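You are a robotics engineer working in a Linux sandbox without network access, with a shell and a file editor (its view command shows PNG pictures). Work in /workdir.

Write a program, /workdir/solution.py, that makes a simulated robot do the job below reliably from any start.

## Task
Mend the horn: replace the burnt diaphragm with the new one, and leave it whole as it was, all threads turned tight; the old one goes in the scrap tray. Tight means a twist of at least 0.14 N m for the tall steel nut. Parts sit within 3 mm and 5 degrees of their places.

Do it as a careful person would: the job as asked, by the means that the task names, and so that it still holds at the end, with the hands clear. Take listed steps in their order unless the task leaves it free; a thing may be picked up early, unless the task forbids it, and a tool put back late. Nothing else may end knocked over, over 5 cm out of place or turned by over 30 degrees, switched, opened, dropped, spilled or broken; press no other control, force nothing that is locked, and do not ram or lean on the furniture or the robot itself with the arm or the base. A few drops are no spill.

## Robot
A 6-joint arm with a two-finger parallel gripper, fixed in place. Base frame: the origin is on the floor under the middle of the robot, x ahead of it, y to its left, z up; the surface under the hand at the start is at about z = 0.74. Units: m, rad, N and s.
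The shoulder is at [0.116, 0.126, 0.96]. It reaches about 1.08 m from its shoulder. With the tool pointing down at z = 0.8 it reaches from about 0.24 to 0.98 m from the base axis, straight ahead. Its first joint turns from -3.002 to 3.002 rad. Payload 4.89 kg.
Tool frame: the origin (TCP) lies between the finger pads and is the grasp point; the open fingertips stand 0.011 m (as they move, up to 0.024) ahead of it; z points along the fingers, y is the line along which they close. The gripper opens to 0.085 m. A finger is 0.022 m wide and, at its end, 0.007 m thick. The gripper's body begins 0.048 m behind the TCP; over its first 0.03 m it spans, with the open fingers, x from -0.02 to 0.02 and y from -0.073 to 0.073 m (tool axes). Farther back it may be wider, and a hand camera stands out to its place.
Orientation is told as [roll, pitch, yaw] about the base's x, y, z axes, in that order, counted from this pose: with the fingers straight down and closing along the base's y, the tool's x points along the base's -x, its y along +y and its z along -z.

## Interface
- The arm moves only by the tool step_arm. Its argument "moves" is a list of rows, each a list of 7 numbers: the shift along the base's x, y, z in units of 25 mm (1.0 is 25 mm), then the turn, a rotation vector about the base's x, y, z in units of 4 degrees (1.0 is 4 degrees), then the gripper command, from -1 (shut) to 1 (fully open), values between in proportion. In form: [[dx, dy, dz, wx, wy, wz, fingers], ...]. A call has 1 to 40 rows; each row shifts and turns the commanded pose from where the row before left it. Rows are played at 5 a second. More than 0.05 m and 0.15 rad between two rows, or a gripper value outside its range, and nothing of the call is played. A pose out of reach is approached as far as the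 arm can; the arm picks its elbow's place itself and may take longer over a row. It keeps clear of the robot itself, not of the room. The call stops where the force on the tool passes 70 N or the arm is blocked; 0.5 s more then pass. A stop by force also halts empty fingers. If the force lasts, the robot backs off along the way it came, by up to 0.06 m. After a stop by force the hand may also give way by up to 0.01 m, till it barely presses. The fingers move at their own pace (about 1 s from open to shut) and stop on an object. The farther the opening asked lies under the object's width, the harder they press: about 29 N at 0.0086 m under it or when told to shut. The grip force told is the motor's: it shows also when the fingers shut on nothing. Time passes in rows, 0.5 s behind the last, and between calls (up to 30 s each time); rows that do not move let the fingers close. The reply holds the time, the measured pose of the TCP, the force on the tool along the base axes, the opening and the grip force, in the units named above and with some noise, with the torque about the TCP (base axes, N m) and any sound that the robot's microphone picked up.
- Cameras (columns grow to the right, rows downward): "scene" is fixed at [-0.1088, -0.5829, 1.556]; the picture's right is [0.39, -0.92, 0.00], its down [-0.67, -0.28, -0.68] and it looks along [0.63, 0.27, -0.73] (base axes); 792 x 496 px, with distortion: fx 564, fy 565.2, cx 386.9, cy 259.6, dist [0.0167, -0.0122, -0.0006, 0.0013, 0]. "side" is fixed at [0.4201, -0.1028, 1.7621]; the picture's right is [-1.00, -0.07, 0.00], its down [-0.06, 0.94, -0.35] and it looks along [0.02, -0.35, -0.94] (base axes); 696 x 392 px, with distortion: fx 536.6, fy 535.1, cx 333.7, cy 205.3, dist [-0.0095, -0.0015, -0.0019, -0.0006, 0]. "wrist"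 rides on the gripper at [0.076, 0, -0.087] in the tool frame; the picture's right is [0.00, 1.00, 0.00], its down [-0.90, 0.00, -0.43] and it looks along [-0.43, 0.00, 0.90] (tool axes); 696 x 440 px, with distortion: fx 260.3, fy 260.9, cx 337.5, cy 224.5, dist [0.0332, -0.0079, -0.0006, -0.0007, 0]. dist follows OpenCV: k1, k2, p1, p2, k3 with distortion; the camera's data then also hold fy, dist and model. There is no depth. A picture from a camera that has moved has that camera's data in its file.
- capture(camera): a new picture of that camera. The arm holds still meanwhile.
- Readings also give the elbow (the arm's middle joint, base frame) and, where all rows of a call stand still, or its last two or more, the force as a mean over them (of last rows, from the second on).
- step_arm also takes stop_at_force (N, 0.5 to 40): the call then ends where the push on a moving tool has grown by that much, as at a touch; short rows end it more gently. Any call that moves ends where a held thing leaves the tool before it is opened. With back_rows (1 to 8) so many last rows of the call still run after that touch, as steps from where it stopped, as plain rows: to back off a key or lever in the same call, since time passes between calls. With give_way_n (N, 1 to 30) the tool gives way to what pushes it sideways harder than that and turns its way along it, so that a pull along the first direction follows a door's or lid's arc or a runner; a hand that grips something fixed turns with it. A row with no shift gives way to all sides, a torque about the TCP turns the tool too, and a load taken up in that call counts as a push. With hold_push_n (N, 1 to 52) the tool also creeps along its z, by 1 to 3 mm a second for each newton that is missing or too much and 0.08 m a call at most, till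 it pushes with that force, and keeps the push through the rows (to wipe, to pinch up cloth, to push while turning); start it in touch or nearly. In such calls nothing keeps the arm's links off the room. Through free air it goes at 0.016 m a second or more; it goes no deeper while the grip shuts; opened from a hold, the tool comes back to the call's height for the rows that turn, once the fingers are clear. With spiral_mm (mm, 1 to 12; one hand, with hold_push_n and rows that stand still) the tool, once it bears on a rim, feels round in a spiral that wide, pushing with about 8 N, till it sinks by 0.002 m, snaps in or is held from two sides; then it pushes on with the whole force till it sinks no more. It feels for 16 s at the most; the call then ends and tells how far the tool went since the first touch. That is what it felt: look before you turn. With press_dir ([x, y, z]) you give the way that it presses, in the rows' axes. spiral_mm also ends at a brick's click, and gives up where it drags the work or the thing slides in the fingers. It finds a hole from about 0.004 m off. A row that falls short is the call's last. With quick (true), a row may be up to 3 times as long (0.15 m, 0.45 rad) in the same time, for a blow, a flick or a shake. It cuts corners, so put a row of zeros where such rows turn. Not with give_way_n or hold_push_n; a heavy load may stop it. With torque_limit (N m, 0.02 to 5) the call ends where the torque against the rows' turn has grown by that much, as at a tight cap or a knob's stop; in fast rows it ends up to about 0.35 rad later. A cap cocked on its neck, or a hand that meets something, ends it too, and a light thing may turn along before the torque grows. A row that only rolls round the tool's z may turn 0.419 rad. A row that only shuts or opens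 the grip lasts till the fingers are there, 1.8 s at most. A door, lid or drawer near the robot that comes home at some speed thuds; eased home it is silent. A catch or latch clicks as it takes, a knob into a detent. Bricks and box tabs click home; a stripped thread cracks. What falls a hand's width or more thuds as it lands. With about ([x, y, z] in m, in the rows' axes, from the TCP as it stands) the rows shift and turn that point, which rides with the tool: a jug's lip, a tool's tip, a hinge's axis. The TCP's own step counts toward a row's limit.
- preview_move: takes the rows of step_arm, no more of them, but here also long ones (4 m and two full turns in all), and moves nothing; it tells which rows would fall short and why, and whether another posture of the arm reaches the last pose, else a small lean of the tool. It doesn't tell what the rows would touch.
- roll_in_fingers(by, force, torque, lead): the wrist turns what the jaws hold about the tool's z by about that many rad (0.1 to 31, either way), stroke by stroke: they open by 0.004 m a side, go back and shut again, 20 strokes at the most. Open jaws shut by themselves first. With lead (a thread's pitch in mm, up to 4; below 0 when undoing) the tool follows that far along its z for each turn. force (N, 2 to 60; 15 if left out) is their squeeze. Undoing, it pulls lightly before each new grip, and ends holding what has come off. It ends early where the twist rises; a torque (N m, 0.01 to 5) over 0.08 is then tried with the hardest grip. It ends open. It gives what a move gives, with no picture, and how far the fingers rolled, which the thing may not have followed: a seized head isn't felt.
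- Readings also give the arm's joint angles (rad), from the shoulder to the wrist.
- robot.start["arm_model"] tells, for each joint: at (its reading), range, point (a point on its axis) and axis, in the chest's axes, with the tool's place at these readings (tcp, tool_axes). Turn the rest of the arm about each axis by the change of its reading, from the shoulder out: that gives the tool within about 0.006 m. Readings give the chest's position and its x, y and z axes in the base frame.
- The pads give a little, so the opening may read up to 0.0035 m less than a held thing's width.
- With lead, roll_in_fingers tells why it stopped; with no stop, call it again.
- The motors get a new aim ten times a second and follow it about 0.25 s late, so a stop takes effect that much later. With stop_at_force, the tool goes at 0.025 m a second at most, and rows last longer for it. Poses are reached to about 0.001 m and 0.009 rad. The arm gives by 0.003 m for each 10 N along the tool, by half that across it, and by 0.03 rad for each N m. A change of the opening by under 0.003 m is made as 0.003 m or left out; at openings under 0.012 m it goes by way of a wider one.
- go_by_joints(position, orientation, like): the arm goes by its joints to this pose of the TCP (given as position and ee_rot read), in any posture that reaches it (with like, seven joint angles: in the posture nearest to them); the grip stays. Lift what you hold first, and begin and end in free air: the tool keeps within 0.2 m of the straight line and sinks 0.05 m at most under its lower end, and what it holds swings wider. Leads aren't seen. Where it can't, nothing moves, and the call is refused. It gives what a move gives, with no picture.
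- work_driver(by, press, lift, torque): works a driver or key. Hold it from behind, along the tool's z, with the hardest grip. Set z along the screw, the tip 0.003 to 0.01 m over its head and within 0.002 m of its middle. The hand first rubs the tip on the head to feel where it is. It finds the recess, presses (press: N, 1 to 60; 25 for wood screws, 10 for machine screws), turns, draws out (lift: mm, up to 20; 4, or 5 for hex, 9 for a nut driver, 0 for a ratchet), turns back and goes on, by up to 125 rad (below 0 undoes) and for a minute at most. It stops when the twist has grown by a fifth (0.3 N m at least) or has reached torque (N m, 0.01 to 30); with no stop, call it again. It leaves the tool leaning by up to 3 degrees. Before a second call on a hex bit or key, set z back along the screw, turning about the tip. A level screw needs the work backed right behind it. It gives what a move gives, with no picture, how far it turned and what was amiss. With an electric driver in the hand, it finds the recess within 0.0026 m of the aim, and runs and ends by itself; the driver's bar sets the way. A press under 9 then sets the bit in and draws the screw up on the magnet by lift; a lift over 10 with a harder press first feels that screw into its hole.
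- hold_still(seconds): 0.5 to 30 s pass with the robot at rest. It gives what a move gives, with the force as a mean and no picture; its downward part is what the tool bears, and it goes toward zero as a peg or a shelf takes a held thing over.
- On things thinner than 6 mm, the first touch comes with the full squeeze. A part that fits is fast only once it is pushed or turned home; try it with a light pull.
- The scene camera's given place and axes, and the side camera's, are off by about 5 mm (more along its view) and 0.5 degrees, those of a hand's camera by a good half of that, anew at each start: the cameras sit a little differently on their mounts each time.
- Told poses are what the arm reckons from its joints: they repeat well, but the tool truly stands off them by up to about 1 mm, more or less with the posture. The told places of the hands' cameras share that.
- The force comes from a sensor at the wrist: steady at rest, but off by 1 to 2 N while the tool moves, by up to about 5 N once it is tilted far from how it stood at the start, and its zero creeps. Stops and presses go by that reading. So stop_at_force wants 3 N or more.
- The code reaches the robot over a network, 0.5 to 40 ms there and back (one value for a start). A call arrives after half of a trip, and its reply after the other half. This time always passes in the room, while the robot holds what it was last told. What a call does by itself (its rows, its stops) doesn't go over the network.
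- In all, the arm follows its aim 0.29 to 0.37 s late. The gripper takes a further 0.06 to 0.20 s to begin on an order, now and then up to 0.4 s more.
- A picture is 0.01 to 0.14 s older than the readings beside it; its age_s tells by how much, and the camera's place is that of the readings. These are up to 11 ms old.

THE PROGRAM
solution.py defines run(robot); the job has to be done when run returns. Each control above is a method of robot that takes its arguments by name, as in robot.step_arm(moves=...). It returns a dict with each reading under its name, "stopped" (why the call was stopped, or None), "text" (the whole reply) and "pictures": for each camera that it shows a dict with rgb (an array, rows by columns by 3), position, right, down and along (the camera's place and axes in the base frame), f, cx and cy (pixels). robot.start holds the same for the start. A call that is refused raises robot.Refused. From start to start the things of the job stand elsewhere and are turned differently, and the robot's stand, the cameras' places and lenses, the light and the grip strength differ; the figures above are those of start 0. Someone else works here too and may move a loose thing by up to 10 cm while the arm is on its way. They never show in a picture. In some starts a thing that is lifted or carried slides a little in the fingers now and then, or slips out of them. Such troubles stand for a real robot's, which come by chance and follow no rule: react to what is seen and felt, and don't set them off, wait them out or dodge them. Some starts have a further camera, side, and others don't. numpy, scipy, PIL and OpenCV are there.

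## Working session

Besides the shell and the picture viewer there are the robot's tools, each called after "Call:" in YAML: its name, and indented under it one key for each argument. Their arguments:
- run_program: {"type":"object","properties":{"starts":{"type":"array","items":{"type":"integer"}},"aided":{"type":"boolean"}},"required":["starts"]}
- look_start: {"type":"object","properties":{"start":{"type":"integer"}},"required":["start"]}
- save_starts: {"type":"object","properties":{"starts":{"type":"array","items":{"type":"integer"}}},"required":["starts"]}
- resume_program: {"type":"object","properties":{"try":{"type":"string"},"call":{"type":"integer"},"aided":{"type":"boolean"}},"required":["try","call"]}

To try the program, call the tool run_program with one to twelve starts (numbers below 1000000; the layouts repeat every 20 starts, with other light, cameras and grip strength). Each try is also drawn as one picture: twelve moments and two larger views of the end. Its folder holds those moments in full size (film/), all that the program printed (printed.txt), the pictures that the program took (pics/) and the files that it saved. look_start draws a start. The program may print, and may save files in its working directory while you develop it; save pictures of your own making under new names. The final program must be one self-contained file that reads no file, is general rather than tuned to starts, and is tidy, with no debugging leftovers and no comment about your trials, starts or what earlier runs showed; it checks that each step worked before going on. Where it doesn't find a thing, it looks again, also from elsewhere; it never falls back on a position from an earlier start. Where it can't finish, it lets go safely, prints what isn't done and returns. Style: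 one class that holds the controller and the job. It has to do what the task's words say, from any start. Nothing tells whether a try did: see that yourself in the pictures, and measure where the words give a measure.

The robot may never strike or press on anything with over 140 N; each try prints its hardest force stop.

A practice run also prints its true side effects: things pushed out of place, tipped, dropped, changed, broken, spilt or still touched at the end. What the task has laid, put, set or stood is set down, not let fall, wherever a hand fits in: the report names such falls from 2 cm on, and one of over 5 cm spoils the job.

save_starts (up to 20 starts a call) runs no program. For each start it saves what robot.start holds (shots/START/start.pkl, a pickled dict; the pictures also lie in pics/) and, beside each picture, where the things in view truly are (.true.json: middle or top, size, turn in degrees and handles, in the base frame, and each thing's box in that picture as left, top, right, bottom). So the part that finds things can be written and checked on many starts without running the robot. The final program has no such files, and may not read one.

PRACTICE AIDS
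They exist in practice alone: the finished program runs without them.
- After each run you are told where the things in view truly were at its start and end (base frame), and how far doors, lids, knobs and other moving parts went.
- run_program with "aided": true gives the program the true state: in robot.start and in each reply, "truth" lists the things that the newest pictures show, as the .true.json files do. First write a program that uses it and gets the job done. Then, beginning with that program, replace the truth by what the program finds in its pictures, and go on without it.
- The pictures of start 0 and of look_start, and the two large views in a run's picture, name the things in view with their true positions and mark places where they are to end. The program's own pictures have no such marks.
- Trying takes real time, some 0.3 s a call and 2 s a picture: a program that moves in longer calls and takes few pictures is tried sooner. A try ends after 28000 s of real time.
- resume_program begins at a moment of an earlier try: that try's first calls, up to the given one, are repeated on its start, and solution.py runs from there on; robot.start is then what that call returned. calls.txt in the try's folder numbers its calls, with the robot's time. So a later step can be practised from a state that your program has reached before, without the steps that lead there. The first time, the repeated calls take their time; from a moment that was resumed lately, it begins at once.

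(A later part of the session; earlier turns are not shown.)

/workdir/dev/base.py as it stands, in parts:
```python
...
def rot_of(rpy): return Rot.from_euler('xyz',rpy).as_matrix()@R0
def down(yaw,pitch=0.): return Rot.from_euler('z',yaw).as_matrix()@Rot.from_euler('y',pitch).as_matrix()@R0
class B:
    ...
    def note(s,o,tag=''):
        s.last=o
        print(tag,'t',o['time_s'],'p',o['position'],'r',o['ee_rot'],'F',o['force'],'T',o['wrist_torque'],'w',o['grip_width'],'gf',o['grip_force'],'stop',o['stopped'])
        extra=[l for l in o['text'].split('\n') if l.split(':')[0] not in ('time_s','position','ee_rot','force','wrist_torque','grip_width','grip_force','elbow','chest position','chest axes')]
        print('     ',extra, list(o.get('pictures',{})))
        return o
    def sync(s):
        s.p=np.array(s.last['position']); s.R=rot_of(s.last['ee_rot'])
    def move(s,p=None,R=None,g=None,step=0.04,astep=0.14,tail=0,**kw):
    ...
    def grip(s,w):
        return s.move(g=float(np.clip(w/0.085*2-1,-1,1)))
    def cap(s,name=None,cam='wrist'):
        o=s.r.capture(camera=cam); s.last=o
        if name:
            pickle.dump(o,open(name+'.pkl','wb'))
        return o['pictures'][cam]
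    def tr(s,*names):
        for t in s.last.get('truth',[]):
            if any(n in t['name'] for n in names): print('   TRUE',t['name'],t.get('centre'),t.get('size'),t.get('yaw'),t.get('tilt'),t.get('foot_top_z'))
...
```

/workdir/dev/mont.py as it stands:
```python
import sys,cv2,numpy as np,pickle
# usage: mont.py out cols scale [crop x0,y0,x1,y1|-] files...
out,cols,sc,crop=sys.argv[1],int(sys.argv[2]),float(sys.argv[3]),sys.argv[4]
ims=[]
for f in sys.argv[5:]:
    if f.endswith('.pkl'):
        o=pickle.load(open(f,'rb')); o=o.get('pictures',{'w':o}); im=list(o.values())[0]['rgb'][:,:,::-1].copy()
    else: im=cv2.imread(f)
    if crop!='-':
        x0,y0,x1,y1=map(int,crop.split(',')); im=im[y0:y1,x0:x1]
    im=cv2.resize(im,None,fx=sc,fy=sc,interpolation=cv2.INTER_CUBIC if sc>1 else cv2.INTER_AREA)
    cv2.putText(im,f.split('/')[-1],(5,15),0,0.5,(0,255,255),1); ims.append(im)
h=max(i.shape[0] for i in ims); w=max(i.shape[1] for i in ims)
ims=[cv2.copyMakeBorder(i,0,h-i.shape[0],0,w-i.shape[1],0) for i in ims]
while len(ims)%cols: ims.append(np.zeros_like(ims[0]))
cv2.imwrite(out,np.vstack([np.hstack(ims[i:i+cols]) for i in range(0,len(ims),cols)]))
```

View /workdir/dev/b.png

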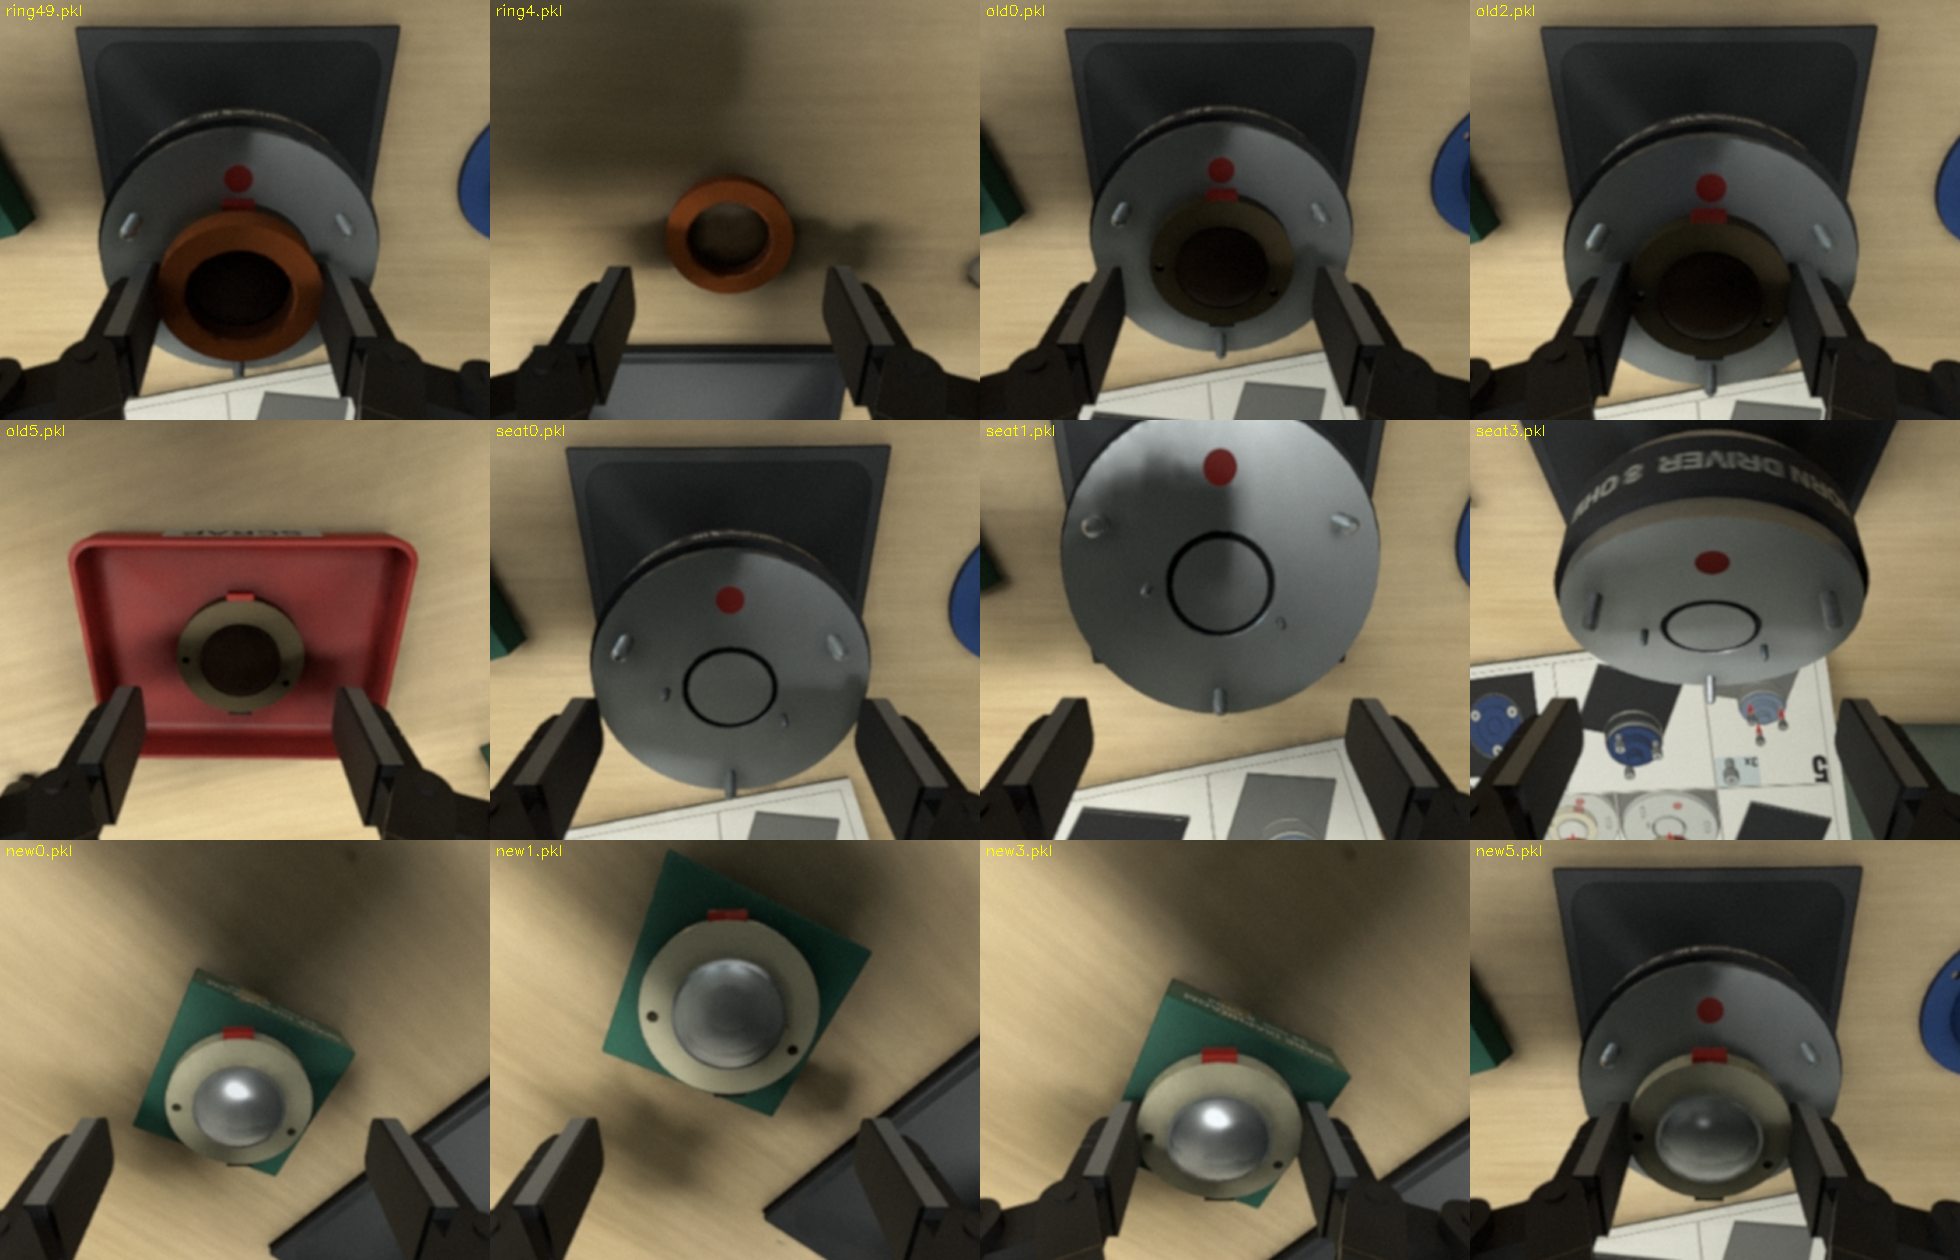

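```bash
cd /workdir; cat >> dev/base.py <<'E'
    def fine(s,p,R,n=4,tol=0.0002):
        p=np.array(p,float)
        for k in range(n):
            m=np.array(s.last['position']); Rm=rot_of(s.last['ee_rot'])
            w=Rot.from_matrix(R@Rm.T).as_rotvec()
            if np.linalg.norm(p-m)<tol and np.linalg.norm(w)<0.003: break
            s.move(s.p+(p-m),Rot.from_rotvec(w).as_matrix()@s.R)
E
cat dev/base.py > solution.py; cat >> solution.py <<'E'
def run(robot):
    b=B(robot); b.g=0.052/0.085*2-1
    H=np.array([0.5837,0.2601,0.8663])
    for dx,dy,dyaw in [(0,0,0),(0.0007,0,0),(-0.0007,0,0),(0.0014,0,0),(-0.0014,0,0),(0,0.0007,0),(0,-0.0007,0),(0,0.0014,0),(0,-0.0014,0),(0,0,0.04),(0,0,-0.04),(0,0,0.08),(0.003,0,0),(0,0,0)]:
        print('=====',dx,dy,dyaw)
        b.fine(H+[dx,dy,0.009],down(dyaw))
        b.move(b.p-[0,0,0.012],step=0.001,stop_at_force=3)
        b.note(robot.hold_still(seconds=0.5),'RES'); 
        b.move(b.p+[0,0,0.001]) if 0 else None
        if (dx,dy,dyaw)==(0,0,0): b.cap('in'); b.tr('new','body')
        b.move(np.r_[b.p[:2],H[2]+0.009])
    b.fine(H+[0,0,0.009],down(0))
    b.move(b.p-[0,0,0.012],step=0.001,stop_at_force=3)
    b.grip(0.066); b.move(b.p+[0,0,0.02]); b.cap('seated'); b.tr('new','body')
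E
```

```text
(no output)
```

Call:
resume_program:
  try: "006_start9"
  call: 179
  aided: true

```text
start 9: the program ran to its end; ended at 876 s after 108 calls; force stops 0; side effects: none; picture: runs/007_start9/film.png
truly, at the start (base frame, m): new diaphragm middle [0.589, 0.083, 0.773], turned -49.0 degrees; blue rear cover middle [0.584, 0.26, 0.864], turned -90.0 degrees; tall steel nut middle [0.626, 0.26, 0.866], turned -90.0 degrees; tall steel nut middle [0.563, 0.296, 0.866], turned -90.0 degrees; tall steel nut middle [0.563, 0.224, 0.866], turned -90.0 degrees; scrap tray top [0.469, -0.066, 0.744], turned -107.0 degrees; horn body middle [0.584, 0.26, 0.799], turned -90.0 degrees; green spares carton middle [0.589, 0.083, 0.752], turned -74.0 degrees; scrap tray middle [0.469, -0.066, 0.751], turned -107.0 degrees; horn tweeter leaflet middle [0.879, 0.176, 0.873], turned -76.0 degrees
truly, at the end (base frame, m): new diaphragm middle [0.584, 0.26, 0.851], turned -90.0 degrees; orange damping ring middle [0.431, 0.28, 0.745], turned -90.0 degrees; blue rear cover middle [0.58, 0.45, 0.759], turned -90.0 degrees; tall steel nut middle [0.45, 0.4, 0.756], turned -90.0 degrees; tall steel nut middle [0.45, 0.45, 0.756], turned -91.0 degrees; tall steel nut middle [0.45, 0.5, 0.756], turned 157.0 degrees; burnt diaphragm middle [0.47, -0.066, 0.753], turned -106.0 degrees; scrap tray top [0.469, -0.066, 0.744], turned -107.0 degrees; horn body middle [0.584, 0.26, 0.799], turned -90.0 degrees; green spares carton middle [0.589, 0.083, 0.752], turned -74.0 degrees; horn tweeter leaflet middle [0.879, 0.176, 0.873], turned -76.0 degrees; scrap tray middle [0.469, -0.066, 0.751], turned -107.0 degrees
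ngles: [0.229, 0.379, 0.0, 1.84, 2.217, 1.567, 0.223]', "joints allow a turn about the tool's z of: [2.793, -3.142]"] []
move t 868.8 p [0.5847, 0.2595, 0.8754] r [-0.002, -0.005, -0.003] F [0.0, -0.7, -0.6] T [0.09, 0.0, 0.02] w 0.0556 gf 17.6 stop None
      ['joint angles: [0.23, 0.379, 0.0, 1.845, 2.229, 1.574, 0.234]', "joints allow a turn about the tool's z of: [2.793, -3.142]"] []
move t 869.6 p [0.5829, 0.2604, 0.8752] r [0.0, -0.004, -0.002] F [0.1, -1.2, -0.8] T [0.17, 0.0, 0.0] w 0.0556 gf 16.7 stop None
      ['joint angles: [0.23, 0.377, 0.0, 1.847, 2.227, 1.573, 0.232]', "joints allow a turn about the tool's z of: [2.793, -3.142]"] []
move t 870.5 p [0.5841, 0.2606, 0.8753] r [0.004, 0.007, 0.007] F [0.6, -0.4, -1.2] T [0.05, 0.07, 0.01] w 0.0556 gf 17.0 stop None
      ['joint angles: [0.229, 0.382, 0.0, 1.836, 2.213, 1.566, 0.222]', "joints allow a turn about the tool's z of: [2.793, -3.142]"] []
move t 871.3 p [0.5833, 0.2596, 0.8751] r [-0.003, 0.003, -0.002] F [0.4, -0.4, -0.6] T [0.05, 0.04, 0.01] w 0.0556 gf 17.1 stop None
      ['joint angles: [0.23, 0.38, 0.0, 1.84, 2.217, 1.574, 0.232]', "joints allow a turn about the tool's z of: [2.793, -3.142]"] []
move t 874.2 p [0.5834, 0.2597, 0.866] r [-0.003, 0.003, -0.002] F [1.1, -2.2, 0.1] T [0.3, 0.13, 0.02] w 0.0556 gf 17.5 stop stopped in row 12: the force on the tool changed by as much as was asked; the commanded pose now lies on the row's line, as far along as the tool got
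      ['joint angles: [0.23, 0.394, 0.0, 1.848, 2.238, 1.573, 0.232]', "joints allow a turn about the tool's z of: [2.793, -3.142]", "stopped in row 12: the force on the tool changed by as much as was asked; the commanded pose now lies on the row's line, as far along as the tool got"] []
move t 875.2 p [0.5834, 0.2597, 0.866] r [-0.003, 0.003, -0.002] F [1.1, -1.9, 0.2] T [0.26, 0.15, 0.02] w 0.0659 gf 0.0 stop None
      ['mean force: [1.19, -2.03, 0.29]', 'joint angles: [0.23, 0.394, 0.0, 1.848, 2.238, 1.573, 0.232]', "joints allow a turn about the tool's z of: [2.793, -3.142]"] []
move t 876.1 p [0.5837, 0.2596, 0.8863] r [-0.003, 0.003, -0.002] F [-0.2, -1.0, -0.7] T [0.12, -0.04, -0.01] w 0.0659 gf 0.0 stop None
      ['joint angles: [0.23, 0.365, 0.0, 1.829, 2.189, 1.573, 0.232]', "joints allow a turn about the tool's z of: [2.793, -3.142]"] []
   TRUE new diaphragm [0.584, 0.26, 0.851] [0.056, 0.06, 0.018] -90.0 0 [0.842, 0.86]
   TRUE horn body [0.584, 0.26, 0.799] [0.17, 0.17, 0.118] -90.0 0 [0.74, 0.858]
```

```bash
cd /workdir; R=runs/007_start9; grep -v "joint angles" $R/printed.txt | cut -c1-150 | sed 's/ gf.*stop/ /'; tail -1 $R/calls.txt
```

```text
===== 0 0 0
move t 769.0 p [0.5837, 0.2603, 0.8753] r [-0.002, -0.003, -0.005] F [-0.1, -0.8, -0.5] T [0.1, -0.03, 0.02] w 0.0556  None
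move t 769.8 p [0.5836, 0.2603, 0.8751] r [-0.002, -0.004, 0.004] F [0.2, -1.1, -0.2] T [0.16, 0.02, 0.02] w 0.0556  None
move t 770.6 p [0.5838, 0.2604, 0.8752] r [0.003, 0.009, 0.003] F [-0.1, -0.9, -0.5] T [0.12, -0.02, 0.02] w 0.0556  None
move t 771.5 p [0.5841, 0.2595, 0.8752] r [-0.002, -0.003, -0.005] F [0.0, -1.2, -1.1] T [0.16, -0.01, 0.0] w 0.0556  None
move t 773.5 p [0.5838, 0.2599, 0.8714] r [-0.002, -0.003, -0.005] F [-0.4, -1.2, -1.3] T [0.16, -0.07, 0.01] w 0.0556 ped in row 8: 
RES t 774.5 p [0.5837, 0.2599, 0.8715] r [-0.002, -0.003, -0.005] F [-0.4, -1.3, -1.2] T [0.18, -0.06, 0.01] w 0.0556  None
   TRUE new diaphragm [0.585, 0.26, 0.857] [0.056, 0.06, 0.018] -90.0 0 [0.847, 0.866]
   TRUE horn body [0.584, 0.26, 0.799] [0.17, 0.17, 0.118] -90.0 0 [0.74, 0.858]
move t 775.4 p [0.5837, 0.2598, 0.8754] r [-0.002, -0.003, -0.005] F [0.3, -1.0, -1.1] T [0.13, 0.03, 0.0] w 0.0556  None
===== 0.0007 0 0
move t 776.2 p [0.5849, 0.2602, 0.8752] r [-0.002, -0.003, 0.004] F [-0.3, -1.1, -0.3] T [0.16, -0.06, 0.01] w 0.0556  None
move t 777.0 p [0.5837, 0.2599, 0.875] r [-0.002, -0.003, 0.004] F [0.0, -1.1, -0.5] T [0.16, -0.02, 0.02] w 0.0556  None
move t 777.9 p [0.5847, 0.2602, 0.8749] r [0.007, 0.0, -0.005] F [0.0, -1.0, -1.3] T [0.14, -0.01, 0.0] w 0.0556  None
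move t 778.7 p [0.5847, 0.26, 0.8763] r [-0.005, 0.007, 0.003] F [0.9, -1.4, -0.8] T [0.18, 0.1, 0.0] w 0.0556  None
move t 780.5 p [0.5847, 0.26, 0.8724] r [-0.005, 0.007, 0.003] F [0.6, -0.9, -0.1] T [0.12, 0.06, 0.02] w 0.0556 ped in row 6: the fo
RES t 781.5 p [0.5848, 0.26, 0.8724] r [-0.005, 0.007, 0.003] F [0.5, -1.1, -0.5] T [0.15, 0.06, 0.01] w 0.0556  None
move t 782.3 p [0.5846, 0.2602, 0.8756] r [-0.005, 0.007, 0.003] F [0.4, -1.1, -1.1] T [0.13, 0.03, 0.0] w 0.0556  None
===== -0.0007 0 0
move t 783.1 p [0.5829, 0.2594, 0.8753] r [-0.002, -0.002, -0.005] F [1.1, -0.8, -0.4] T [0.11, 0.15, 0.01] w 0.0556  None
move t 784.0 p [0.5826, 0.2601, 0.8753] r [0.005, 0.002, 0.002] F [0.6, -1.3, -0.7] T [0.18, 0.07, 0.01] w 0.0556  None
move t 784.8 p [0.5835, 0.2609, 0.8751] r [-0.003, -0.002, 0.002] F [0.9, -0.7, -0.6] T [0.09, 0.12, 0.03] w 0.0556  None
move t 785.6 p [0.5828, 0.2596, 0.8751] r [-0.003, -0.002, 0.002] F [0.5, -0.6, -0.5] T [0.07, 0.06, 0.02] w 0.0556  None
move t 788.6 p [0.5835, 0.2596, 0.8663] r [-0.003, -0.002, 0.002] F [1.4, -0.6, 0.1] T [0.06, 0.2, 0.01] w 0.0556 ped in row 12: the 
RES t 789.6 p [0.5835, 0.2596, 0.8663] r [-0.003, -0.002, 0.002] F [1.5, -0.7, 0.1] T [0.08, 0.21, 0.01] w 0.0556  None
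move t 790.4 p [0.5833, 0.2597, 0.8752] r [-0.003, -0.002, 0.002] F [0.3, -0.7, -0.5] T [0.1, 0.03, -0.01] w 0.0556  None
===== 0.0014 0 0
move t 791.3 p [0.585, 0.2604, 0.8753] r [0.003, 0.002, 0.002] F [0.8, -1.2, -1.6] T [0.17, 0.09, 0.0] w 0.0556  None
move t 792.1 p [0.585, 0.2605, 0.8752] r [0.003, 0.002, -0.007] F [0.8, -1.4, -1.7] T [0.19, 0.1, 0.0] w 0.0556  None
move t 792.9 p [0.5852, 0.2597, 0.8753] r [-0.004, -0.002, 0.002] F [0.2, -1.7, -0.7] T [0.25, 0.0, 0.01] w 0.0556  None
move t 793.8 p [0.5852, 0.2598, 0.8752] r [0.005, 0.002, 0.002] F [0.2, -1.0, -0.4] T [0.14, 0.02, 0.01] w 0.0556  None
move t 795.5 p [0.5852, 0.2598, 0.8728] r [0.003, 0.002, 0.002] F [0.8, -0.3, -0.1] T [0.06, 0.07, 0.01] w 0.0556 ped in row 6: the f
RES t 796.5 p [0.5852, 0.2598, 0.8728] r [0.003, 0.002, 0.002] F [0.6, -0.5, 0.1] T [0.05, 0.09, 0.01] w 0.0556  None
move t 797.4 p [0.5852, 0.2595, 0.8747] r [0.003, 0.002, 0.002] F [0.0, -0.4, -0.9] T [0.05, 0.0, 0.0] w 0.0556  None
===== -0.0014 0 0
move t 798.2 p [0.5816, 0.26, 0.8754] r [-0.004, -0.002, 0.002] F [0.9, -1.0, -1.2] T [0.14, 0.12, 0.01] w 0.0556  None
move t 799.0 p [0.5827, 0.2605, 0.8755] r [0.004, 0.002, -0.007] F [0.0, -0.8, -0.7] T [0.1, -0.02, 0.01] w 0.0556  None
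move t 799.9 p [0.5828, 0.2603, 0.8755] r [-0.003, -0.001, 0.003] F [0.4, -0.7, -1.1] T [0.09, 0.04, 0.01] w 0.0556  None
move t 800.7 p [0.5815, 0.26, 0.875] r [0.003, 0.002, 0.004] F [0.7, -0.9, -1.1] T [0.11, 0.09, 0.0] w 0.0556  None
move t 802.4 p [0.5814, 0.26, 0.8729] r [0.003, 0.002, 0.004] F [0.1, -0.9, -0.7] T [0.12, 0.0, 0.01] w 0.0556 ped in row 6: the forc
RES t 803.4 p [0.5814, 0.26, 0.8729] r [0.003, 0.002, 0.004] F [0.2, -0.9, -0.6] T [0.12, 0.02, 0.0] w 0.0556  None
move t 804.2 p [0.5816, 0.2601, 0.8749] r [0.003, 0.002, 0.004] F [0.3, -0.7, -0.4] T [0.09, 0.04, 0.0] w 0.0556  None
===== 0 0.0007 0
move t 805.0 p [0.5833, 0.2609, 0.876] r [-0.005, -0.002, -0.005] F [0.5, -1.0, -0.3] T [0.13, 0.06, 0.01] w 0.0556  None
move t 805.9 p [0.5846, 0.2604, 0.8748] r [0.003, 0.002, 0.003] F [0.3, -0.2, -0.1] T [0.01, 0.04, 0.01] w 0.0556  None
move t 806.7 p [0.5834, 0.261, 0.8758] r [0.003, 0.002, 0.003] F [1.0, -0.3, -1.3] T [0.04, 0.12, 0.0] w 0.0556  None
move t 807.5 p [0.5834, 0.2608, 0.8744] r [-0.005, -0.002, -0.005] F [0.6, -1.5, -0.7] T [0.21, 0.07, 0.01] w 0.0556  None
move t 810.4 p [0.5837, 0.2605, 0.8664] r [-0.004, -0.002, -0.005] F [-0.1, -1.1, 0.1] T [0.13, -0.04, 0.01] w 0.0556 ped in row 12: 
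RES t 811.4 p [0.5837, 0.2605, 0.8664] r [-0.004, -0.002, -0.005] F [-0.1, -1.1, -0.2] T [0.14, -0.02, 0.01] w 0.0556  None
move t 812.3 p [0.5834, 0.2604, 0.8752] r [-0.005, -0.002, -0.005] F [0.8, -0.5, -1.5] T [0.06, 0.09, 0.0] w 0.0556  None
===== 0 -0.0007 0
move t 813.1 p [0.5839, 0.2595, 0.8756] r [0.007, -0.005, 0.003] F [0.5, -0.7, -1.1] T [0.08, 0.05, 0.01] w 0.0556  None
move t 813.9 p [0.5838, 0.2598, 0.8754] r [0.002, 0.004, 0.002] F [0.9, -0.3, -1.2] T [0.02, 0.11, 0.01] w 0.0556  None
move t 814.8 p [0.5838, 0.2597, 0.8753] r [-0.007, 0.0, -0.007] F [0.8, -1.2, -0.8] T [0.15, 0.1, 0.0] w 0.0556  None
move t 815.6 p [0.5833, 0.2589, 0.8749] r [0.005, -0.004, 0.002] F [0.6, -1.2, -1.0] T [0.16, 0.06, 0.01] w 0.0556  None
move t 817.4 p [0.5836, 0.2589, 0.8713] r [0.005, -0.004, 0.002] F [0.3, -0.7, 0.1] T [0.13, 0.04, 0.02] w 0.0556 ped in row 6: the f
RES t 818.4 p [0.5836, 0.2589, 0.8714] r [0.005, -0.004, 0.002] F [0.4, -1.0, 0.0] T [0.13, 0.05, 0.01] w 0.0556  None
move t 819.2 p [0.5835, 0.2591, 0.8754] r [0.005, -0.004, 0.002] F [0.3, -0.8, -0.6] T [0.1, 0.04, 0.01] w 0.0556  None
===== 0 0.0014 0
move t 820.0 p [0.584, 0.2612, 0.8756] r [0.0, 0.004, 0.002] F [0.4, -1.3, -0.8] T [0.18, 0.04, 0.01] w 0.0556  None
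move t 820.9 p [0.5839, 0.2612, 0.8755] r [-0.007, 0.0, 0.002] F [0.7, -1.4, -0.9] T [0.19, 0.08, 0.01] w 0.0556  None
move t 821.7 p [0.5831, 0.2622, 0.875] r [0.005, -0.004, -0.007] F [0.7, -1.0, -0.9] T [0.15, 0.08, 0.01] w 0.0556  None
move t 822.5 p [0.5837, 0.2615, 0.8751] r [0.002, 0.003, 0.002] F [0.1, -0.9, -1.8] T [0.13, 0.02, 0.0] w 0.0556  None
move t 824.1 p [0.5835, 0.2612, 0.8726] r [0.0, 0.003, 0.002] F [0.5, -0.5, -0.6] T [0.07, 0.06, 0.03] w 0.0556 ped in row 5: the for
RES t 825.1 p [0.5835, 0.2612, 0.8726] r [0.0, 0.003, 0.002] F [0.2, -0.6, -0.5] T [0.07, 0.03, 0.02] w 0.0556  None
move t 826.0 p [0.5836, 0.2611, 0.875] r [0.002, 0.003, 0.002] F [0.2, -0.8, -1.1] T [0.1, 0.02, 0.01] w 0.0556  None
===== 0 -0.0014 0
move t 826.8 p [0.5834, 0.2588, 0.8759] r [-0.007, 0.0, 0.002] F [0.6, -0.4, -0.7] T [0.05, 0.07, -0.01] w 0.0556  None
move t 827.6 p [0.5844, 0.2594, 0.8747] r [0.005, -0.003, 0.002] F [0.1, -0.7, -0.1] T [0.09, 0.0, 0.01] w 0.0556  None
move t 828.5 p [0.584, 0.2579, 0.8758] r [0.002, 0.003, 0.002] F [-0.2, -0.8, -0.6] T [0.1, -0.04, -0.01] w 0.0556  None
move t 829.3 p [0.5835, 0.2588, 0.8756] r [-0.007, 0.0, -0.007] F [-0.1, -1.4, -1.2] T [0.2, -0.03, 0.0] w 0.0556  None
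move t 831.3 p [0.5835, 0.2594, 0.8709] r [-0.007, 0.002, -0.007] F [0.3, 0.1, -0.7] T [0.12, 0.03, 0.02] w 0.0556 ped in row 7: the 
RES t 832.3 p [0.5836, 0.2593, 0.8712] r [-0.007, 0.0, -0.007] F [0.5, -0.5, -0.4] T [0.09, 0.05, 0.02] w 0.0556  None
move t 833.1 p [0.5834, 0.2593, 0.8758] r [-0.007, 0.0, -0.007] F [0.3, -0.7, -0.9] T [0.09, 0.02, 0.01] w 0.0556  None
===== 0 0 0.04
move t 833.9 p [0.5834, 0.2593, 0.8749] r [0.007, -0.003, 0.04] F [0.6, -1.2, -0.9] T [0.15, 0.06, 0.01] w 0.0556  None
move t 834.8 p [0.584, 0.2608, 0.8761] r [-0.005, 0.002, 0.04] F [-0.3, -1.1, -0.7] T [0.14, -0.06, 0.0] w 0.0556  None
move t 835.6 p [0.5834, 0.2595, 0.8747] r [-0.005, 0.002, 0.04] F [0.1, -0.7, -0.3] T [0.09, 0.0, 0.0] w 0.0556  None
move t 836.4 p [0.5836, 0.2606, 0.8756] r [0.007, -0.003, 0.04] F [0.1, -0.7, -1.3] T [0.11, -0.01, 0.0] w 0.0556  None
move t 838.0 p [0.5835, 0.2605, 0.8727] r [0.005, -0.003, 0.04] F [-0.3, -1.1, -0.6] T [0.13, -0.06, 0.01] w 0.0556 ped in row 5: the
RES t 839.0 p [0.5835, 0.2605, 0.8727] r [0.005, -0.003, 0.04] F [0.1, -0.7, -0.7] T [0.09, -0.01, 0.01] w 0.0556  None
move t 839.8 p [0.5835, 0.2607, 0.8755] r [0.007, -0.003, 0.041] F [0.1, -0.7, -1.3] T [0.09, -0.01, 0.01] w 0.0556  None
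===== 0 0 -0.04
move t 840.6 p [0.5842, 0.2597, 0.8755] r [0.003, 0.005, -0.037] F [0.4, -1.0, -1.1] T [0.13, 0.03, 0.02] w 0.0556  None
move t 841.5 p [0.5841, 0.2602, 0.8754] r [-0.005, 0.0, -0.038] F [-0.4, -0.7, -0.6] T [0.1, -0.07, 0.02] w 0.0556  None
move t 842.3 p [0.5831, 0.2602, 0.8745] r [-0.002, -0.007, -0.047] F [0.6, -0.8, -0.1] T [0.1, 0.06, 0.01] w 0.0556  None
move t 843.1 p [0.584, 0.2604, 0.8754] r [0.004, 0.003, -0.039] F [-0.1, -1.0, -0.6] T [0.13, -0.01, 0.0] w 0.0556  None
move t 845.2 p [0.5835, 0.2603, 0.8715] r [0.002, 0.005, -0.039] F [-0.4, -0.9, 0.0] T [0.08, -0.04, 0.03] w 0.0556 ped in row 8: the
RES t 846.2 p [0.5835, 0.2603, 0.8715] r [0.002, 0.003, -0.039] F [-0.6, -0.9, -0.3] T [0.09, -0.07, 0.02] w 0.0556  None
move t 847.0 p [0.5838, 0.2605, 0.8753] r [0.004, 0.003, -0.039] F [0.6, -1.0, -0.4] T [0.12, 0.07, 0.0] w 0.0556  None
===== 0 0 0.08
move t 848.0 p [0.584, 0.2597, 0.8754] r [-0.004, 0.002, 0.082] F [0.5, -1.2, -0.5] T [0.15, 0.05, 0.01] w 0.0556  None
move t 848.8 p [0.5836, 0.2608, 0.8752] r [0.005, -0.004, 0.084] F [0.0, -1.5, -0.7] T [0.2, -0.01, 0.02] w 0.0556  None
move t 849.6 p [0.5832, 0.259, 0.8752] r [0.004, 0.003, 0.075] F [-0.2, -1.1, -0.8] T [0.15, -0.03, 0.01] w 0.0556  None
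move t 850.5 p [0.5837, 0.2603, 0.8751] r [-0.005, 0.002, 0.084] F [-0.2, -1.0, -0.8] T [0.13, -0.04, 0.02] w 0.0556  None
move t 852.0 p [0.5839, 0.2603, 0.8727] r [-0.005, 0.002, 0.084] F [0.1, -0.7, 0.6] T [0.08, -0.01, 0.02] w 0.0556 ped in row 5: the 
RES t 853.0 p [0.5839, 0.2603, 0.8727] r [-0.005, 0.002, 0.084] F [0.0, -0.4, 0.5] T [0.05, 0.0, 0.03] w 0.0556  None
move t 853.9 p [0.5836, 0.2603, 0.8753] r [-0.005, 0.0, 0.084] F [-0.2, -1.1, 0.1] T [0.13, -0.03, 0.02] w 0.0556  None
===== 0.003 0 0
move t 854.7 p [0.5872, 0.2607, 0.8756] r [-0.005, 0.0, -0.003] F [0.2, -0.9, -0.1] T [0.12, 0.0, 0.02] w 0.0556  None
move t 855.5 p [0.5861, 0.2595, 0.8749] r [0.007, -0.003, -0.004] F [0.3, 0.1, -0.5] T [-0.02, 0.01, 0.01] w 0.0556  None
move t 856.4 p [0.5872, 0.2599, 0.875] r [0.004, 0.003, 0.005] F [0.2, -0.8, -0.6] T [0.1, 0.0, 0.02] w 0.0556  None
move t 857.2 p [0.5868, 0.2607, 0.8761] r [-0.005, 0.0, -0.003] F [0.2, -1.2, -0.5] T [0.16, 0.02, 0.01] w 0.0556  None
move t 858.9 p [0.5867, 0.2608, 0.8725] r [-0.005, 0.0, -0.003] F [0.6, -1.0, -0.5] T [0.14, 0.06, 0.0] w 0.0556 ped in row 6: the fo
RES t 859.9 p [0.5867, 0.2609, 0.8725] r [-0.005, 0.0, -0.003] F [0.8, -1.0, -0.6] T [0.14, 0.1, 0.0] w 0.0556  None
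move t 860.8 p [0.587, 0.2609, 0.8755] r [-0.005, 0.0, -0.003] F [0.3, -0.5, -1.4] T [0.06, 0.03, 0.0] w 0.0556  None
===== 0 0 0
move t 861.6 p [0.5829, 0.2589, 0.8752] r [-0.005, 0.0, 0.005] F [0.5, -1.1, -0.4] T [0.14, 0.06, 0.01] w 0.0556  None
move t 862.4 p [0.5839, 0.2604, 0.8753] r [0.004, 0.005, -0.004] F [0.3, -1.0, -0.7] T [0.14, 0.03, 0.02] w 0.0556  None
move t 863.3 p [0.5837, 0.2603, 0.8752] r [-0.002, -0.007, -0.004] F [-0.6, -1.1, -1.0] T [0.15, -0.1, 0.01] w 0.0556  None
move t 864.1 p [0.5839, 0.2605, 0.8753] r [0.003, 0.004, 0.005] F [-0.5, -0.8, -0.9] T [0.1, -0.1, 0.01] w 0.0556  None
move t 866.1 p [0.5838, 0.2604, 0.8711] r [0.003, 0.006, 0.005] F [0.4, -1.2, -0.7] T [0.15, 0.03, 0.03] w 0.0556 ped in row 8: the f
RES t 867.1 p [0.5837, 0.2604, 0.8712] r [0.003, 0.006, 0.005] F [0.3, -1.4, -0.7] T [0.17, 0.02, 0.03] w 0.0556  None
   TRUE new diaphragm [0.584, 0.261, 0.856] [0.056, 0.06, 0.018] -89.0 1 [0.847, 0.866]
   TRUE horn body [0.584, 0.26, 0.799] [0.17, 0.17, 0.118] -90.0 0 [0.74, 0.858]
move t 868.0 p [0.5834, 0.2603, 0.8755] r [0.003, 0.004, 0.005] F [0.5, -1.0, -1.3] T [0.13, 0.05, 0.01] w 0.0556  None
move t 868.8 p [0.5847, 0.2595, 0.8754] r [-0.002, -0.005, -0.003] F [0.0, -0.7, -0.6] T [0.09, 0.0, 0.02] w 0.0556  None
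move t 869.6 p [0.5829, 0.2604, 0.8752] r [0.0, -0.004, -0.002] F [0.1, -1.2, -0.8] T [0.17, 0.0, 0.0] w 0.0556  None
move t 870.5 p [0.5841, 0.2606, 0.8753] r [0.004, 0.007, 0.007] F [0.6, -0.4, -1.2] T [0.05, 0.07, 0.01] w 0.0556  None
move t 871.3 p [0.5833, 0.2596, 0.8751] r [-0.003, 0.003, -0.002] F [0.4, -0.4, -0.6] T [0.05, 0.04, 0.01] w 0.0556  None
move t 874.2 p [0.5834, 0.2597, 0.866] r [-0.003, 0.003, -0.002] F [1.1, -2.2, 0.1] T [0.3, 0.13, 0.02] w 0.0556 ped in row 12: the f
move t 875.2 p [0.5834, 0.2597, 0.866] r [-0.003, 0.003, -0.002] F [1.1, -1.9, 0.2] T [0.26, 0.15, 0.02] w 0.0659  None
move t 876.1 p [0.5837, 0.2596, 0.8863] r [-0.003, 0.003, -0.002] F [-0.2, -1.0, -0.7] T [0.12, -0.04, -0.01] w 0.0659  None
   TRUE new diaphragm [0.584, 0.26, 0.851] [0.056, 0.06, 0.018] -90.0 0 [0.842, 0.86]
   TRUE horn body [0.584, 0.26, 0.799] [0.17, 0.17, 0.118] -90.0 0 [0.74, 0.858]
287 876.1 s capture
```

```bash
cd /workdir; cat >> dev/base.py <<'E'
    def settle(s,p,R,rise=0.005):
        p=np.array(p,float)
        r=np.array([p[0]-0.06,p[1],0.]); r/=np.linalg.norm(r); t=np.cross([0,0,1.],r)
        dp=np.array([0,0,rise])+0.0015*t; dw=0.012*r+np.array([0,0,-0.012])
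        def at(k): return p+k*dp, Rot.from_rotvec(k*dw).as_matrix()@R
        s.move(*at(2)); s.move(*at(1))
        e=np.array(s.last['position'])-s.p; ew=Rot.from_matrix(rot_of(s.last['ee_rot'])@s.R.T).as_rotvec()
        s.move(p-e,Rot.from_rotvec(-ew).as_matrix()@R)
        print('SETTLED',np.round((np.array(s.last['position'])-p)*1000,2),np.round(Rot.from_matrix(rot_of(s.last['ee_rot'])@R.T).as_rotvec(),4))
    def spin(s,a,dz=0,rate=0.41,**kw):
        n=max(1,int(np.ceil(abs(a)/rate)))
        z=s.R[:,2]
        row=[0,0,dz/n/0.025]+list(-z*a/n/np.radians(4))+[s.g]
        o=s.note(s.r.step_arm(moves=[[float(x) for x in row]]*n,**kw),'spin')
        if o['stopped'] or 'hold_push_n' in kw: s.sync()
        else: s.p=s.p+[0,0,dz]; s.R=Rot.from_rotvec(-z*a).as_matrix()@s.R
        return o
E
cat dev/base.py > solution.py; cat >> solution.py <<'E'
def run(robot):
    b=B(robot); b.g=0.066/0.085*2-1
    H=np.array([0.584,0.26,0.845])
    C=np.array([0.4305,0.28,0.74])
    b.move(H+[0,0,0.09],down(0)); b.move(C+[0,0,0.19]); b.settle(C+[0,0,0.045],down(0)); b.move(b.p-[0,0,0.022]); b.grip(0.051); b.cap('r0'); b.tr('ring')
    b.move(C+[0,0,0.19]); b.cap('r1'); b.tr('ring'); b.move(H+[0,0,0.085]); b.settle(H+[0,0,0.042],down(0)); b.cap('r2')
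    b.move(b.p-[0,0,0.016],step=0.002,stop_at_force=3); b.grip(0.066); b.move(b.p+[0,0,0.02]); b.cap('r3'); b.tr('ring','new')
    b.move(H+[0,0,0.09]); C=np.array([0.58,0.45,0.74]); b.move(C+[0,0,0.19]); b.settle(C+[0,0,0.07],down(0)); b.grip(0.044); b.move(b.p-[0,0,0.023]); b.grip(0); b.move(C+[0,0,0.20]); b.cap('c0'); b.tr('cover')
    b.move(H+[0,0,0.095]); b.settle(H+[0,0,0.047+0.018],down(0)); b.cap('c1'); b.tr('cover')
    b.move(b.p-[0,0,0.022],step=0.002,stop_at_force=6); b.cap('c2'); b.tr('cover','ring')
    b.grip(0.044); b.move(b.p+[0,0,0.03]); b.cap('c3'); b.tr('cover','ring')
    P=np.array([0.45,0.40,0.74]); N=H+[0.042,0,0]
    b.move(P+[0,0,0.19]); b.settle(P+[0,0,0.065],down(0)); b.grip(0.032); b.move(b.p-[0,0,0.021]); b.grip(0); b.move(P+[0,0,0.20]); b.cap('n0'); b.tr('steel')
    b.move(N+[0,0,0.095]); b.spin(2.9); b.settle(N+[0,0,0.044+0.013+0.004],b.R); b.cap('n1'); b.tr('steel')
    b.move(b.p-[0,0,0.012],step=0.001,stop_at_force=4); b.cap('n2'); b.tr('steel')
E
```

```text
(no output)
```

Call:
resume_program:
  try: "007_start9"
  call: 287
  aided: true

```text
start 9: the program ran to its end; ended at 931 s after 56 calls; force stops 0; side effects: horn nut1 is still touched; picture: runs/008_start9/film.png
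truly, at the start (base frame, m): new diaphragm middle [0.589, 0.083, 0.773], turned -49.0 degrees; blue rear cover middle [0.584, 0.26, 0.864], turned -90.0 degrees; tall steel nut middle [0.626, 0.26, 0.866], turned -90.0 degrees; tall steel nut middle [0.563, 0.296, 0.866], turned -90.0 degrees; tall steel nut middle [0.563, 0.224, 0.866], turned -90.0 degrees; scrap tray top [0.469, -0.066, 0.744], turned -107.0 degrees; horn body middle [0.584, 0.26, 0.799], turned -90.0 degrees; green spares carton middle [0.589, 0.083, 0.752], turned -74.0 degrees; scrap tray middle [0.469, -0.066, 0.751], turned -107.0 degrees; horn tweeter leaflet middle [0.879, 0.176, 0.873], turned -76.0 degrees
truly, at the end (base frame, m): new diaphragm middle [0.584, 0.26, 0.851], turned -90.0 degrees; orange damping ring middle [0.583, 0.26, 0.858], turned -90.0 degrees; blue rear cover middle [0.584, 0.26, 0.864], turned -89.0 degrees; tall steel nut middle [0.626, 0.26, 0.871], turned 76.0 degrees; tall steel nut middle [0.45, 0.5, 0.756], turned 157.0 degrees; burnt diaphragm middle [0.47, -0.066, 0.753], turned -106.0 degrees; scrap tray top [0.469, -0.066, 0.744], turned -107.0 degrees; horn body middle [0.584, 0.26, 0.799], turned -90.0 degrees; green spares carton middle [0.589, 0.083, 0.752], turned -74.0 degrees; horn tweeter leaflet middle [0.879, 0.176, 0.873], turned -76.0 degrees; scrap tray middle [0.469, -0.066, 0.751], turned -107.0 degrees
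0.0 1 [0.897, 0.93]
   TRUE tall steel nut [0.45, 0.45, 0.756] [0.02, 0.02, 0.033] -91.0 0 [0.74, 0.773]
   TRUE tall steel nut [0.45, 0.5, 0.756] [0.02, 0.02, 0.033] 157.0 0 [0.74, 0.773]
move t 923.3 p [0.6262, 0.2599, 0.9404] r [0.002, -0.005, -0.004] F [0.4, -1.0, -0.7] T [0.11, 0.04, 0.01] w 0.0199 gf 35.5 stop None
      ['joint angles: [0.213, 0.375, 0.0, 1.655, 2.035, 1.571, 0.216]', "joints allow a turn about the tool's z of: [2.793, -3.142]"] []
spin t 925.5 p [0.6255, 0.2602, 0.9401] r [-0.012, 0.002, 2.897] F [0.5, -0.7, -0.1] T [0.09, 0.07, 0.01] w 0.0199 gf 36.0 stop None
      ['joint angles: [0.211, 0.374, 0.0, 1.66, 2.039, 1.562, -2.686]', "joints allow a turn about the tool's z of: [5.76, -0.349]"] []
move t 926.3 p [0.6243, 0.2633, 0.9169] r [-0.028, -0.009, 2.878] F [0.2, -1.8, -0.6] T [0.26, 0.01, 0.01] w 0.0199 gf 35.9 stop None
      ['joint angles: [0.208, 0.398, 0.0, 1.689, 2.093, 1.543, -2.669]', "joints allow a turn about the tool's z of: [5.585, -0.349]"] []
move t 927.1 p [0.6252, 0.2614, 0.9115] r [-0.021, -0.003, 2.887] F [0.5, -0.8, -1.0] T [0.08, 0.06, 0.03] w 0.0199 gf 35.9 stop None
      ['joint angles: [0.209, 0.405, 0.0, 1.695, 2.107, 1.552, -2.677]', "joints allow a turn about the tool's z of: [5.585, -0.349]"] []
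move t 928.0 p [0.6262, 0.2603, 0.9054] r [-0.009, 0.007, 2.902] F [0.0, -0.5, -0.4] T [0.07, 0.01, 0.03] w 0.0199 gf 35.9 stop None
      ['joint angles: [0.211, 0.412, 0.0, 1.702, 2.124, 1.566, -2.69]', "joints allow a turn about the tool's z of: [5.76, -0.349]"] []
SETTLED [ 0.2  0.3 -0.6] [ 0.0008 -0.0035  0.0021]
   TRUE tall steel nut [0.626, 0.261, 0.879] [0.02, 0.02, 0.033] 76.0 1 [0.862, 0.895]
   TRUE tall steel nut [0.45, 0.5, 0.756] [0.02, 0.02, 0.033] 157.0 0 [0.74, 0.773]
move t 930.6 p [0.6263, 0.2598, 0.8982] r [-0.009, 0.007, 2.902] F [0.6, -2.5, 0.9] T [0.13, -0.15, 0.01] w 0.0199 gf 36.3 stop stopped in row 11: the force on the tool changed by as much as was asked; the commanded pose now lies on the row's line, as far along as the tool got
      ['joint angles: [0.211, 0.421, 0.0, 1.71, 2.143, 1.567, -2.69]', "joints allow a turn about the tool's z of: [5.76, -0.349]", "stopped in row 11: the force on the tool changed by as much as was asked; the commanded pose now lies on the row's line, as far along as the tool got"] []
   TRUE tall steel nut [0.626, 0.26, 0.871] [0.02, 0.02, 0.033] 76.0 0 [0.855, 0.888]
   TRUE tall steel nut [0.45, 0.5, 0.756] [0.02, 0.02, 0.033] 157.0 0 [0.74, 0.773]
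```

```bash
cd /workdir; R=runs/008_start9; grep -v "joint angles" $R/printed.txt | grep -E -v "^move.*gf 0.[0-9] stop None" | cut -c1-150 ; tail -1 $R/calls.txt;python3 dev/mont.py dev/b.png 4 1.4 170,70,520,370 $R/r{0,2,3}.pkl $R/c{0,1,2,3}.pkl $R/n{0,1,2}.pkl
```

```text
SETTLED [-0.1  0.4  0.5] [ 0.003 -0.003 -0.002]
move t 883.7 p [0.4304, 0.2805, 0.7635] r [0.003, -0.003, -0.002] F [0.0, -0.4, -0.1] T [0.1, 0.0, 0.03] w 0.0517 gf 1.6 stop None
   TRUE orange damping ring [0.431, 0.281, 0.745] [0.056, 0.056, 0.01] -90.0 0 [0.74, 0.75]
move t 885.3 p [0.4302, 0.2803, 0.9296] r [0.003, -0.005, -0.002] F [0.4, -0.7, 0.2] T [0.09, 0.05, 0.0] w 0.0517 gf 1.8 stop None
   TRUE orange damping ring [0.431, 0.28, 0.911] [0.056, 0.056, 0.01] -90.0 0 [0.906, 0.916]
move t 886.8 p [0.584, 0.2607, 0.9293] r [0.004, 0.0, -0.002] F [0.3, -1.0, -0.5] T [0.11, -0.01, 0.01] w 0.0517 gf 1.1 stop None
move t 887.6 p [0.5823, 0.2631, 0.897] r [0.017, 0.005, -0.019] F [0.3, -0.6, 0.2] T [0.08, 0.01, 0.01] w 0.0517 gf 1.3 stop None
move t 888.4 p [0.5831, 0.2623, 0.8917] r [0.01, 0.0, -0.011] F [0.1, -1.1, -0.1] T [0.14, 0.0, 0.03] w 0.0517 gf 1.1 stop None
move t 889.3 p [0.5845, 0.2596, 0.8868] r [0.0, 0.005, -0.002] F [0.2, -0.4, -0.3] T [0.05, 0.02, 0.02] w 0.0517 gf 1.2 stop None
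SETTLED [ 0.5 -0.4 -0.2] [ 0.     0.005 -0.002]
move t 891.2 p [0.5842, 0.2596, 0.8792] r [0.0, 0.005, -0.002] F [0.2, -1.0, -1.0] T [0.14, 0.01, 0.01] w 0.0491 gf 1.9 stop stopped in row 7: the for
   TRUE new diaphragm [0.584, 0.26, 0.851] [0.056, 0.06, 0.018] -90.0 0 [0.842, 0.86]
   TRUE orange damping ring [0.584, 0.26, 0.858] [0.056, 0.056, 0.01] -90.0 0 [0.853, 0.863]
SETTLED [0.6 0.4 0.9] [ 0.     0.005 -0.002]
move t 902.3 p [0.5796, 0.4501, 0.7876] r [0.0, 0.005, -0.002] F [0.1, -0.9, -0.4] T [0.1, 0.01, 0.02] w 0.03 gf 35.9 stop None
move t 903.7 p [0.5794, 0.45, 0.9395] r [-0.002, 0.007, -0.002] F [0.8, 0.1, -2.8] T [-0.02, 0.1, 0.01] w 0.03 gf 36.3 stop None
   TRUE blue rear cover [0.58, 0.45, 0.911] [0.102, 0.102, 0.038] -90.0 0 [0.892, 0.93]
move t 905.4 p [0.584, 0.2592, 0.9395] r [-0.002, 0.0, -0.002] F [0.0, -0.7, -1.6] T [0.1, -0.01, 0.01] w 0.03 gf 35.5 stop None
move t 906.2 p [0.5825, 0.263, 0.9195] r [0.021, 0.012, -0.017] F [0.9, -1.4, -2.0] T [0.19, 0.11, 0.04] w 0.03 gf 36.0 stop None
move t 907.0 p [0.5835, 0.2613, 0.9148] r [0.014, 0.007, -0.01] F [-0.5, -0.3, -1.4] T [0.04, -0.07, 0.01] w 0.03 gf 35.7 stop None
move t 907.9 p [0.5836, 0.2598, 0.9096] r [0.001, -0.007, 0.0] F [-0.4, -0.8, -1.5] T [0.09, -0.05, 0.01] w 0.03 gf 35.8 stop None
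SETTLED [-0.4 -0.2 -0.4] [ 0.001 -0.007  0.   ]
   TRUE blue rear cover [0.584, 0.26, 0.881] [0.102, 0.102, 0.038] -89.0 1 [0.861, 0.901]
move t 910.3 p [0.584, 0.2602, 0.8983] r [0.001, -0.007, 0.0] F [0.6, -1.0, -1.9] T [0.12, 0.08, 0.02] w 0.03 gf 36.1 stop stopped in row 9: the force
   TRUE orange damping ring [0.583, 0.26, 0.858] [0.056, 0.056, 0.01] -90.0 0 [0.853, 0.863]
   TRUE blue rear cover [0.584, 0.26, 0.87] [0.102, 0.102, 0.038] -89.0 3 [0.848, 0.891]
   TRUE orange damping ring [0.583, 0.26, 0.858] [0.056, 0.056, 0.01] -90.0 0 [0.853, 0.863]
   TRUE blue rear cover [0.584, 0.26, 0.864] [0.102, 0.102, 0.038] -89.0 0 [0.845, 0.883]
SETTLED [-0.4 -0.2  0.1] [ 0.002 -0.007 -0.003]
move t 920.0 p [0.4499, 0.3997, 0.7834] r [0.0, -0.005, -0.004] F [-0.4, -1.0, 0.8] T [0.1, -0.06, 0.03] w 0.0199 gf 36.5 stop None
move t 921.4 p [0.4498, 0.3997, 0.9408] r [0.002, -0.005, -0.004] F [0.4, -0.6, -0.9] T [0.07, 0.03, 0.0] w 0.0199 gf 35.7 stop None
   TRUE tall steel nut [0.45, 0.4, 0.914] [0.02, 0.02, 0.033] -90.0 1 [0.897, 0.93]
   TRUE tall steel nut [0.45, 0.45, 0.756] [0.02, 0.02, 0.033] -91.0 0 [0.74, 0.773]
   TRUE tall steel nut [0.45, 0.5, 0.756] [0.02, 0.02, 0.033] 157.0 0 [0.74, 0.773]
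move t 923.3 p [0.6262, 0.2599, 0.9404] r [0.002, -0.005, -0.004] F [0.4, -1.0, -0.7] T [0.11, 0.04, 0.01] w 0.0199 gf 35.5 stop None
spin t 925.5 p [0.6255, 0.2602, 0.9401] r [-0.012, 0.002, 2.897] F [0.5, -0.7, -0.1] T [0.09, 0.07, 0.01] w 0.0199 gf 36.0 stop None
move t 926.3 p [0.6243, 0.2633, 0.9169] r [-0.028, -0.009, 2.878] F [0.2, -1.8, -0.6] T [0.26, 0.01, 0.01] w 0.0199 gf 35.9 stop None
move t 927.1 p [0.6252, 0.2614, 0.9115] r [-0.021, -0.003, 2.887] F [0.5, -0.8, -1.0] T [0.08, 0.06, 0.03] w 0.0199 gf 35.9 stop None
move t 928.0 p [0.6262, 0.2603, 0.9054] r [-0.009, 0.007, 2.902] F [0.0, -0.5, -0.4] T [0.07, 0.01, 0.03] w 0.0199 gf 35.9 stop None
SETTLED [ 0.2  0.3 -0.6] [ 0.0008 -0.0035  0.0021]
   TRUE tall steel nut [0.626, 0.261, 0.879] [0.02, 0.02, 0.033] 76.0 1 [0.862, 0.895]
   TRUE tall steel nut [0.45, 0.5, 0.756] [0.02, 0.02, 0.033] 157.0 0 [0.74, 0.773]
move t 930.6 p [0.6263, 0.2598, 0.8982] r [-0.009, 0.007, 2.902] F [0.6, -2.5, 0.9] T [0.13, -0.15, 0.01] w 0.0199 gf 36.3 stop stopped in row 11: the
   TRUE tall steel nut [0.626, 0.26, 0.871] [0.02, 0.02, 0.033] 76.0 0 [0.855, 0.888]
   TRUE tall steel nut [0.45, 0.5, 0.756] [0.02, 0.02, 0.033] 157.0 0 [0.74, 0.773]
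343 930.6 s capture
```

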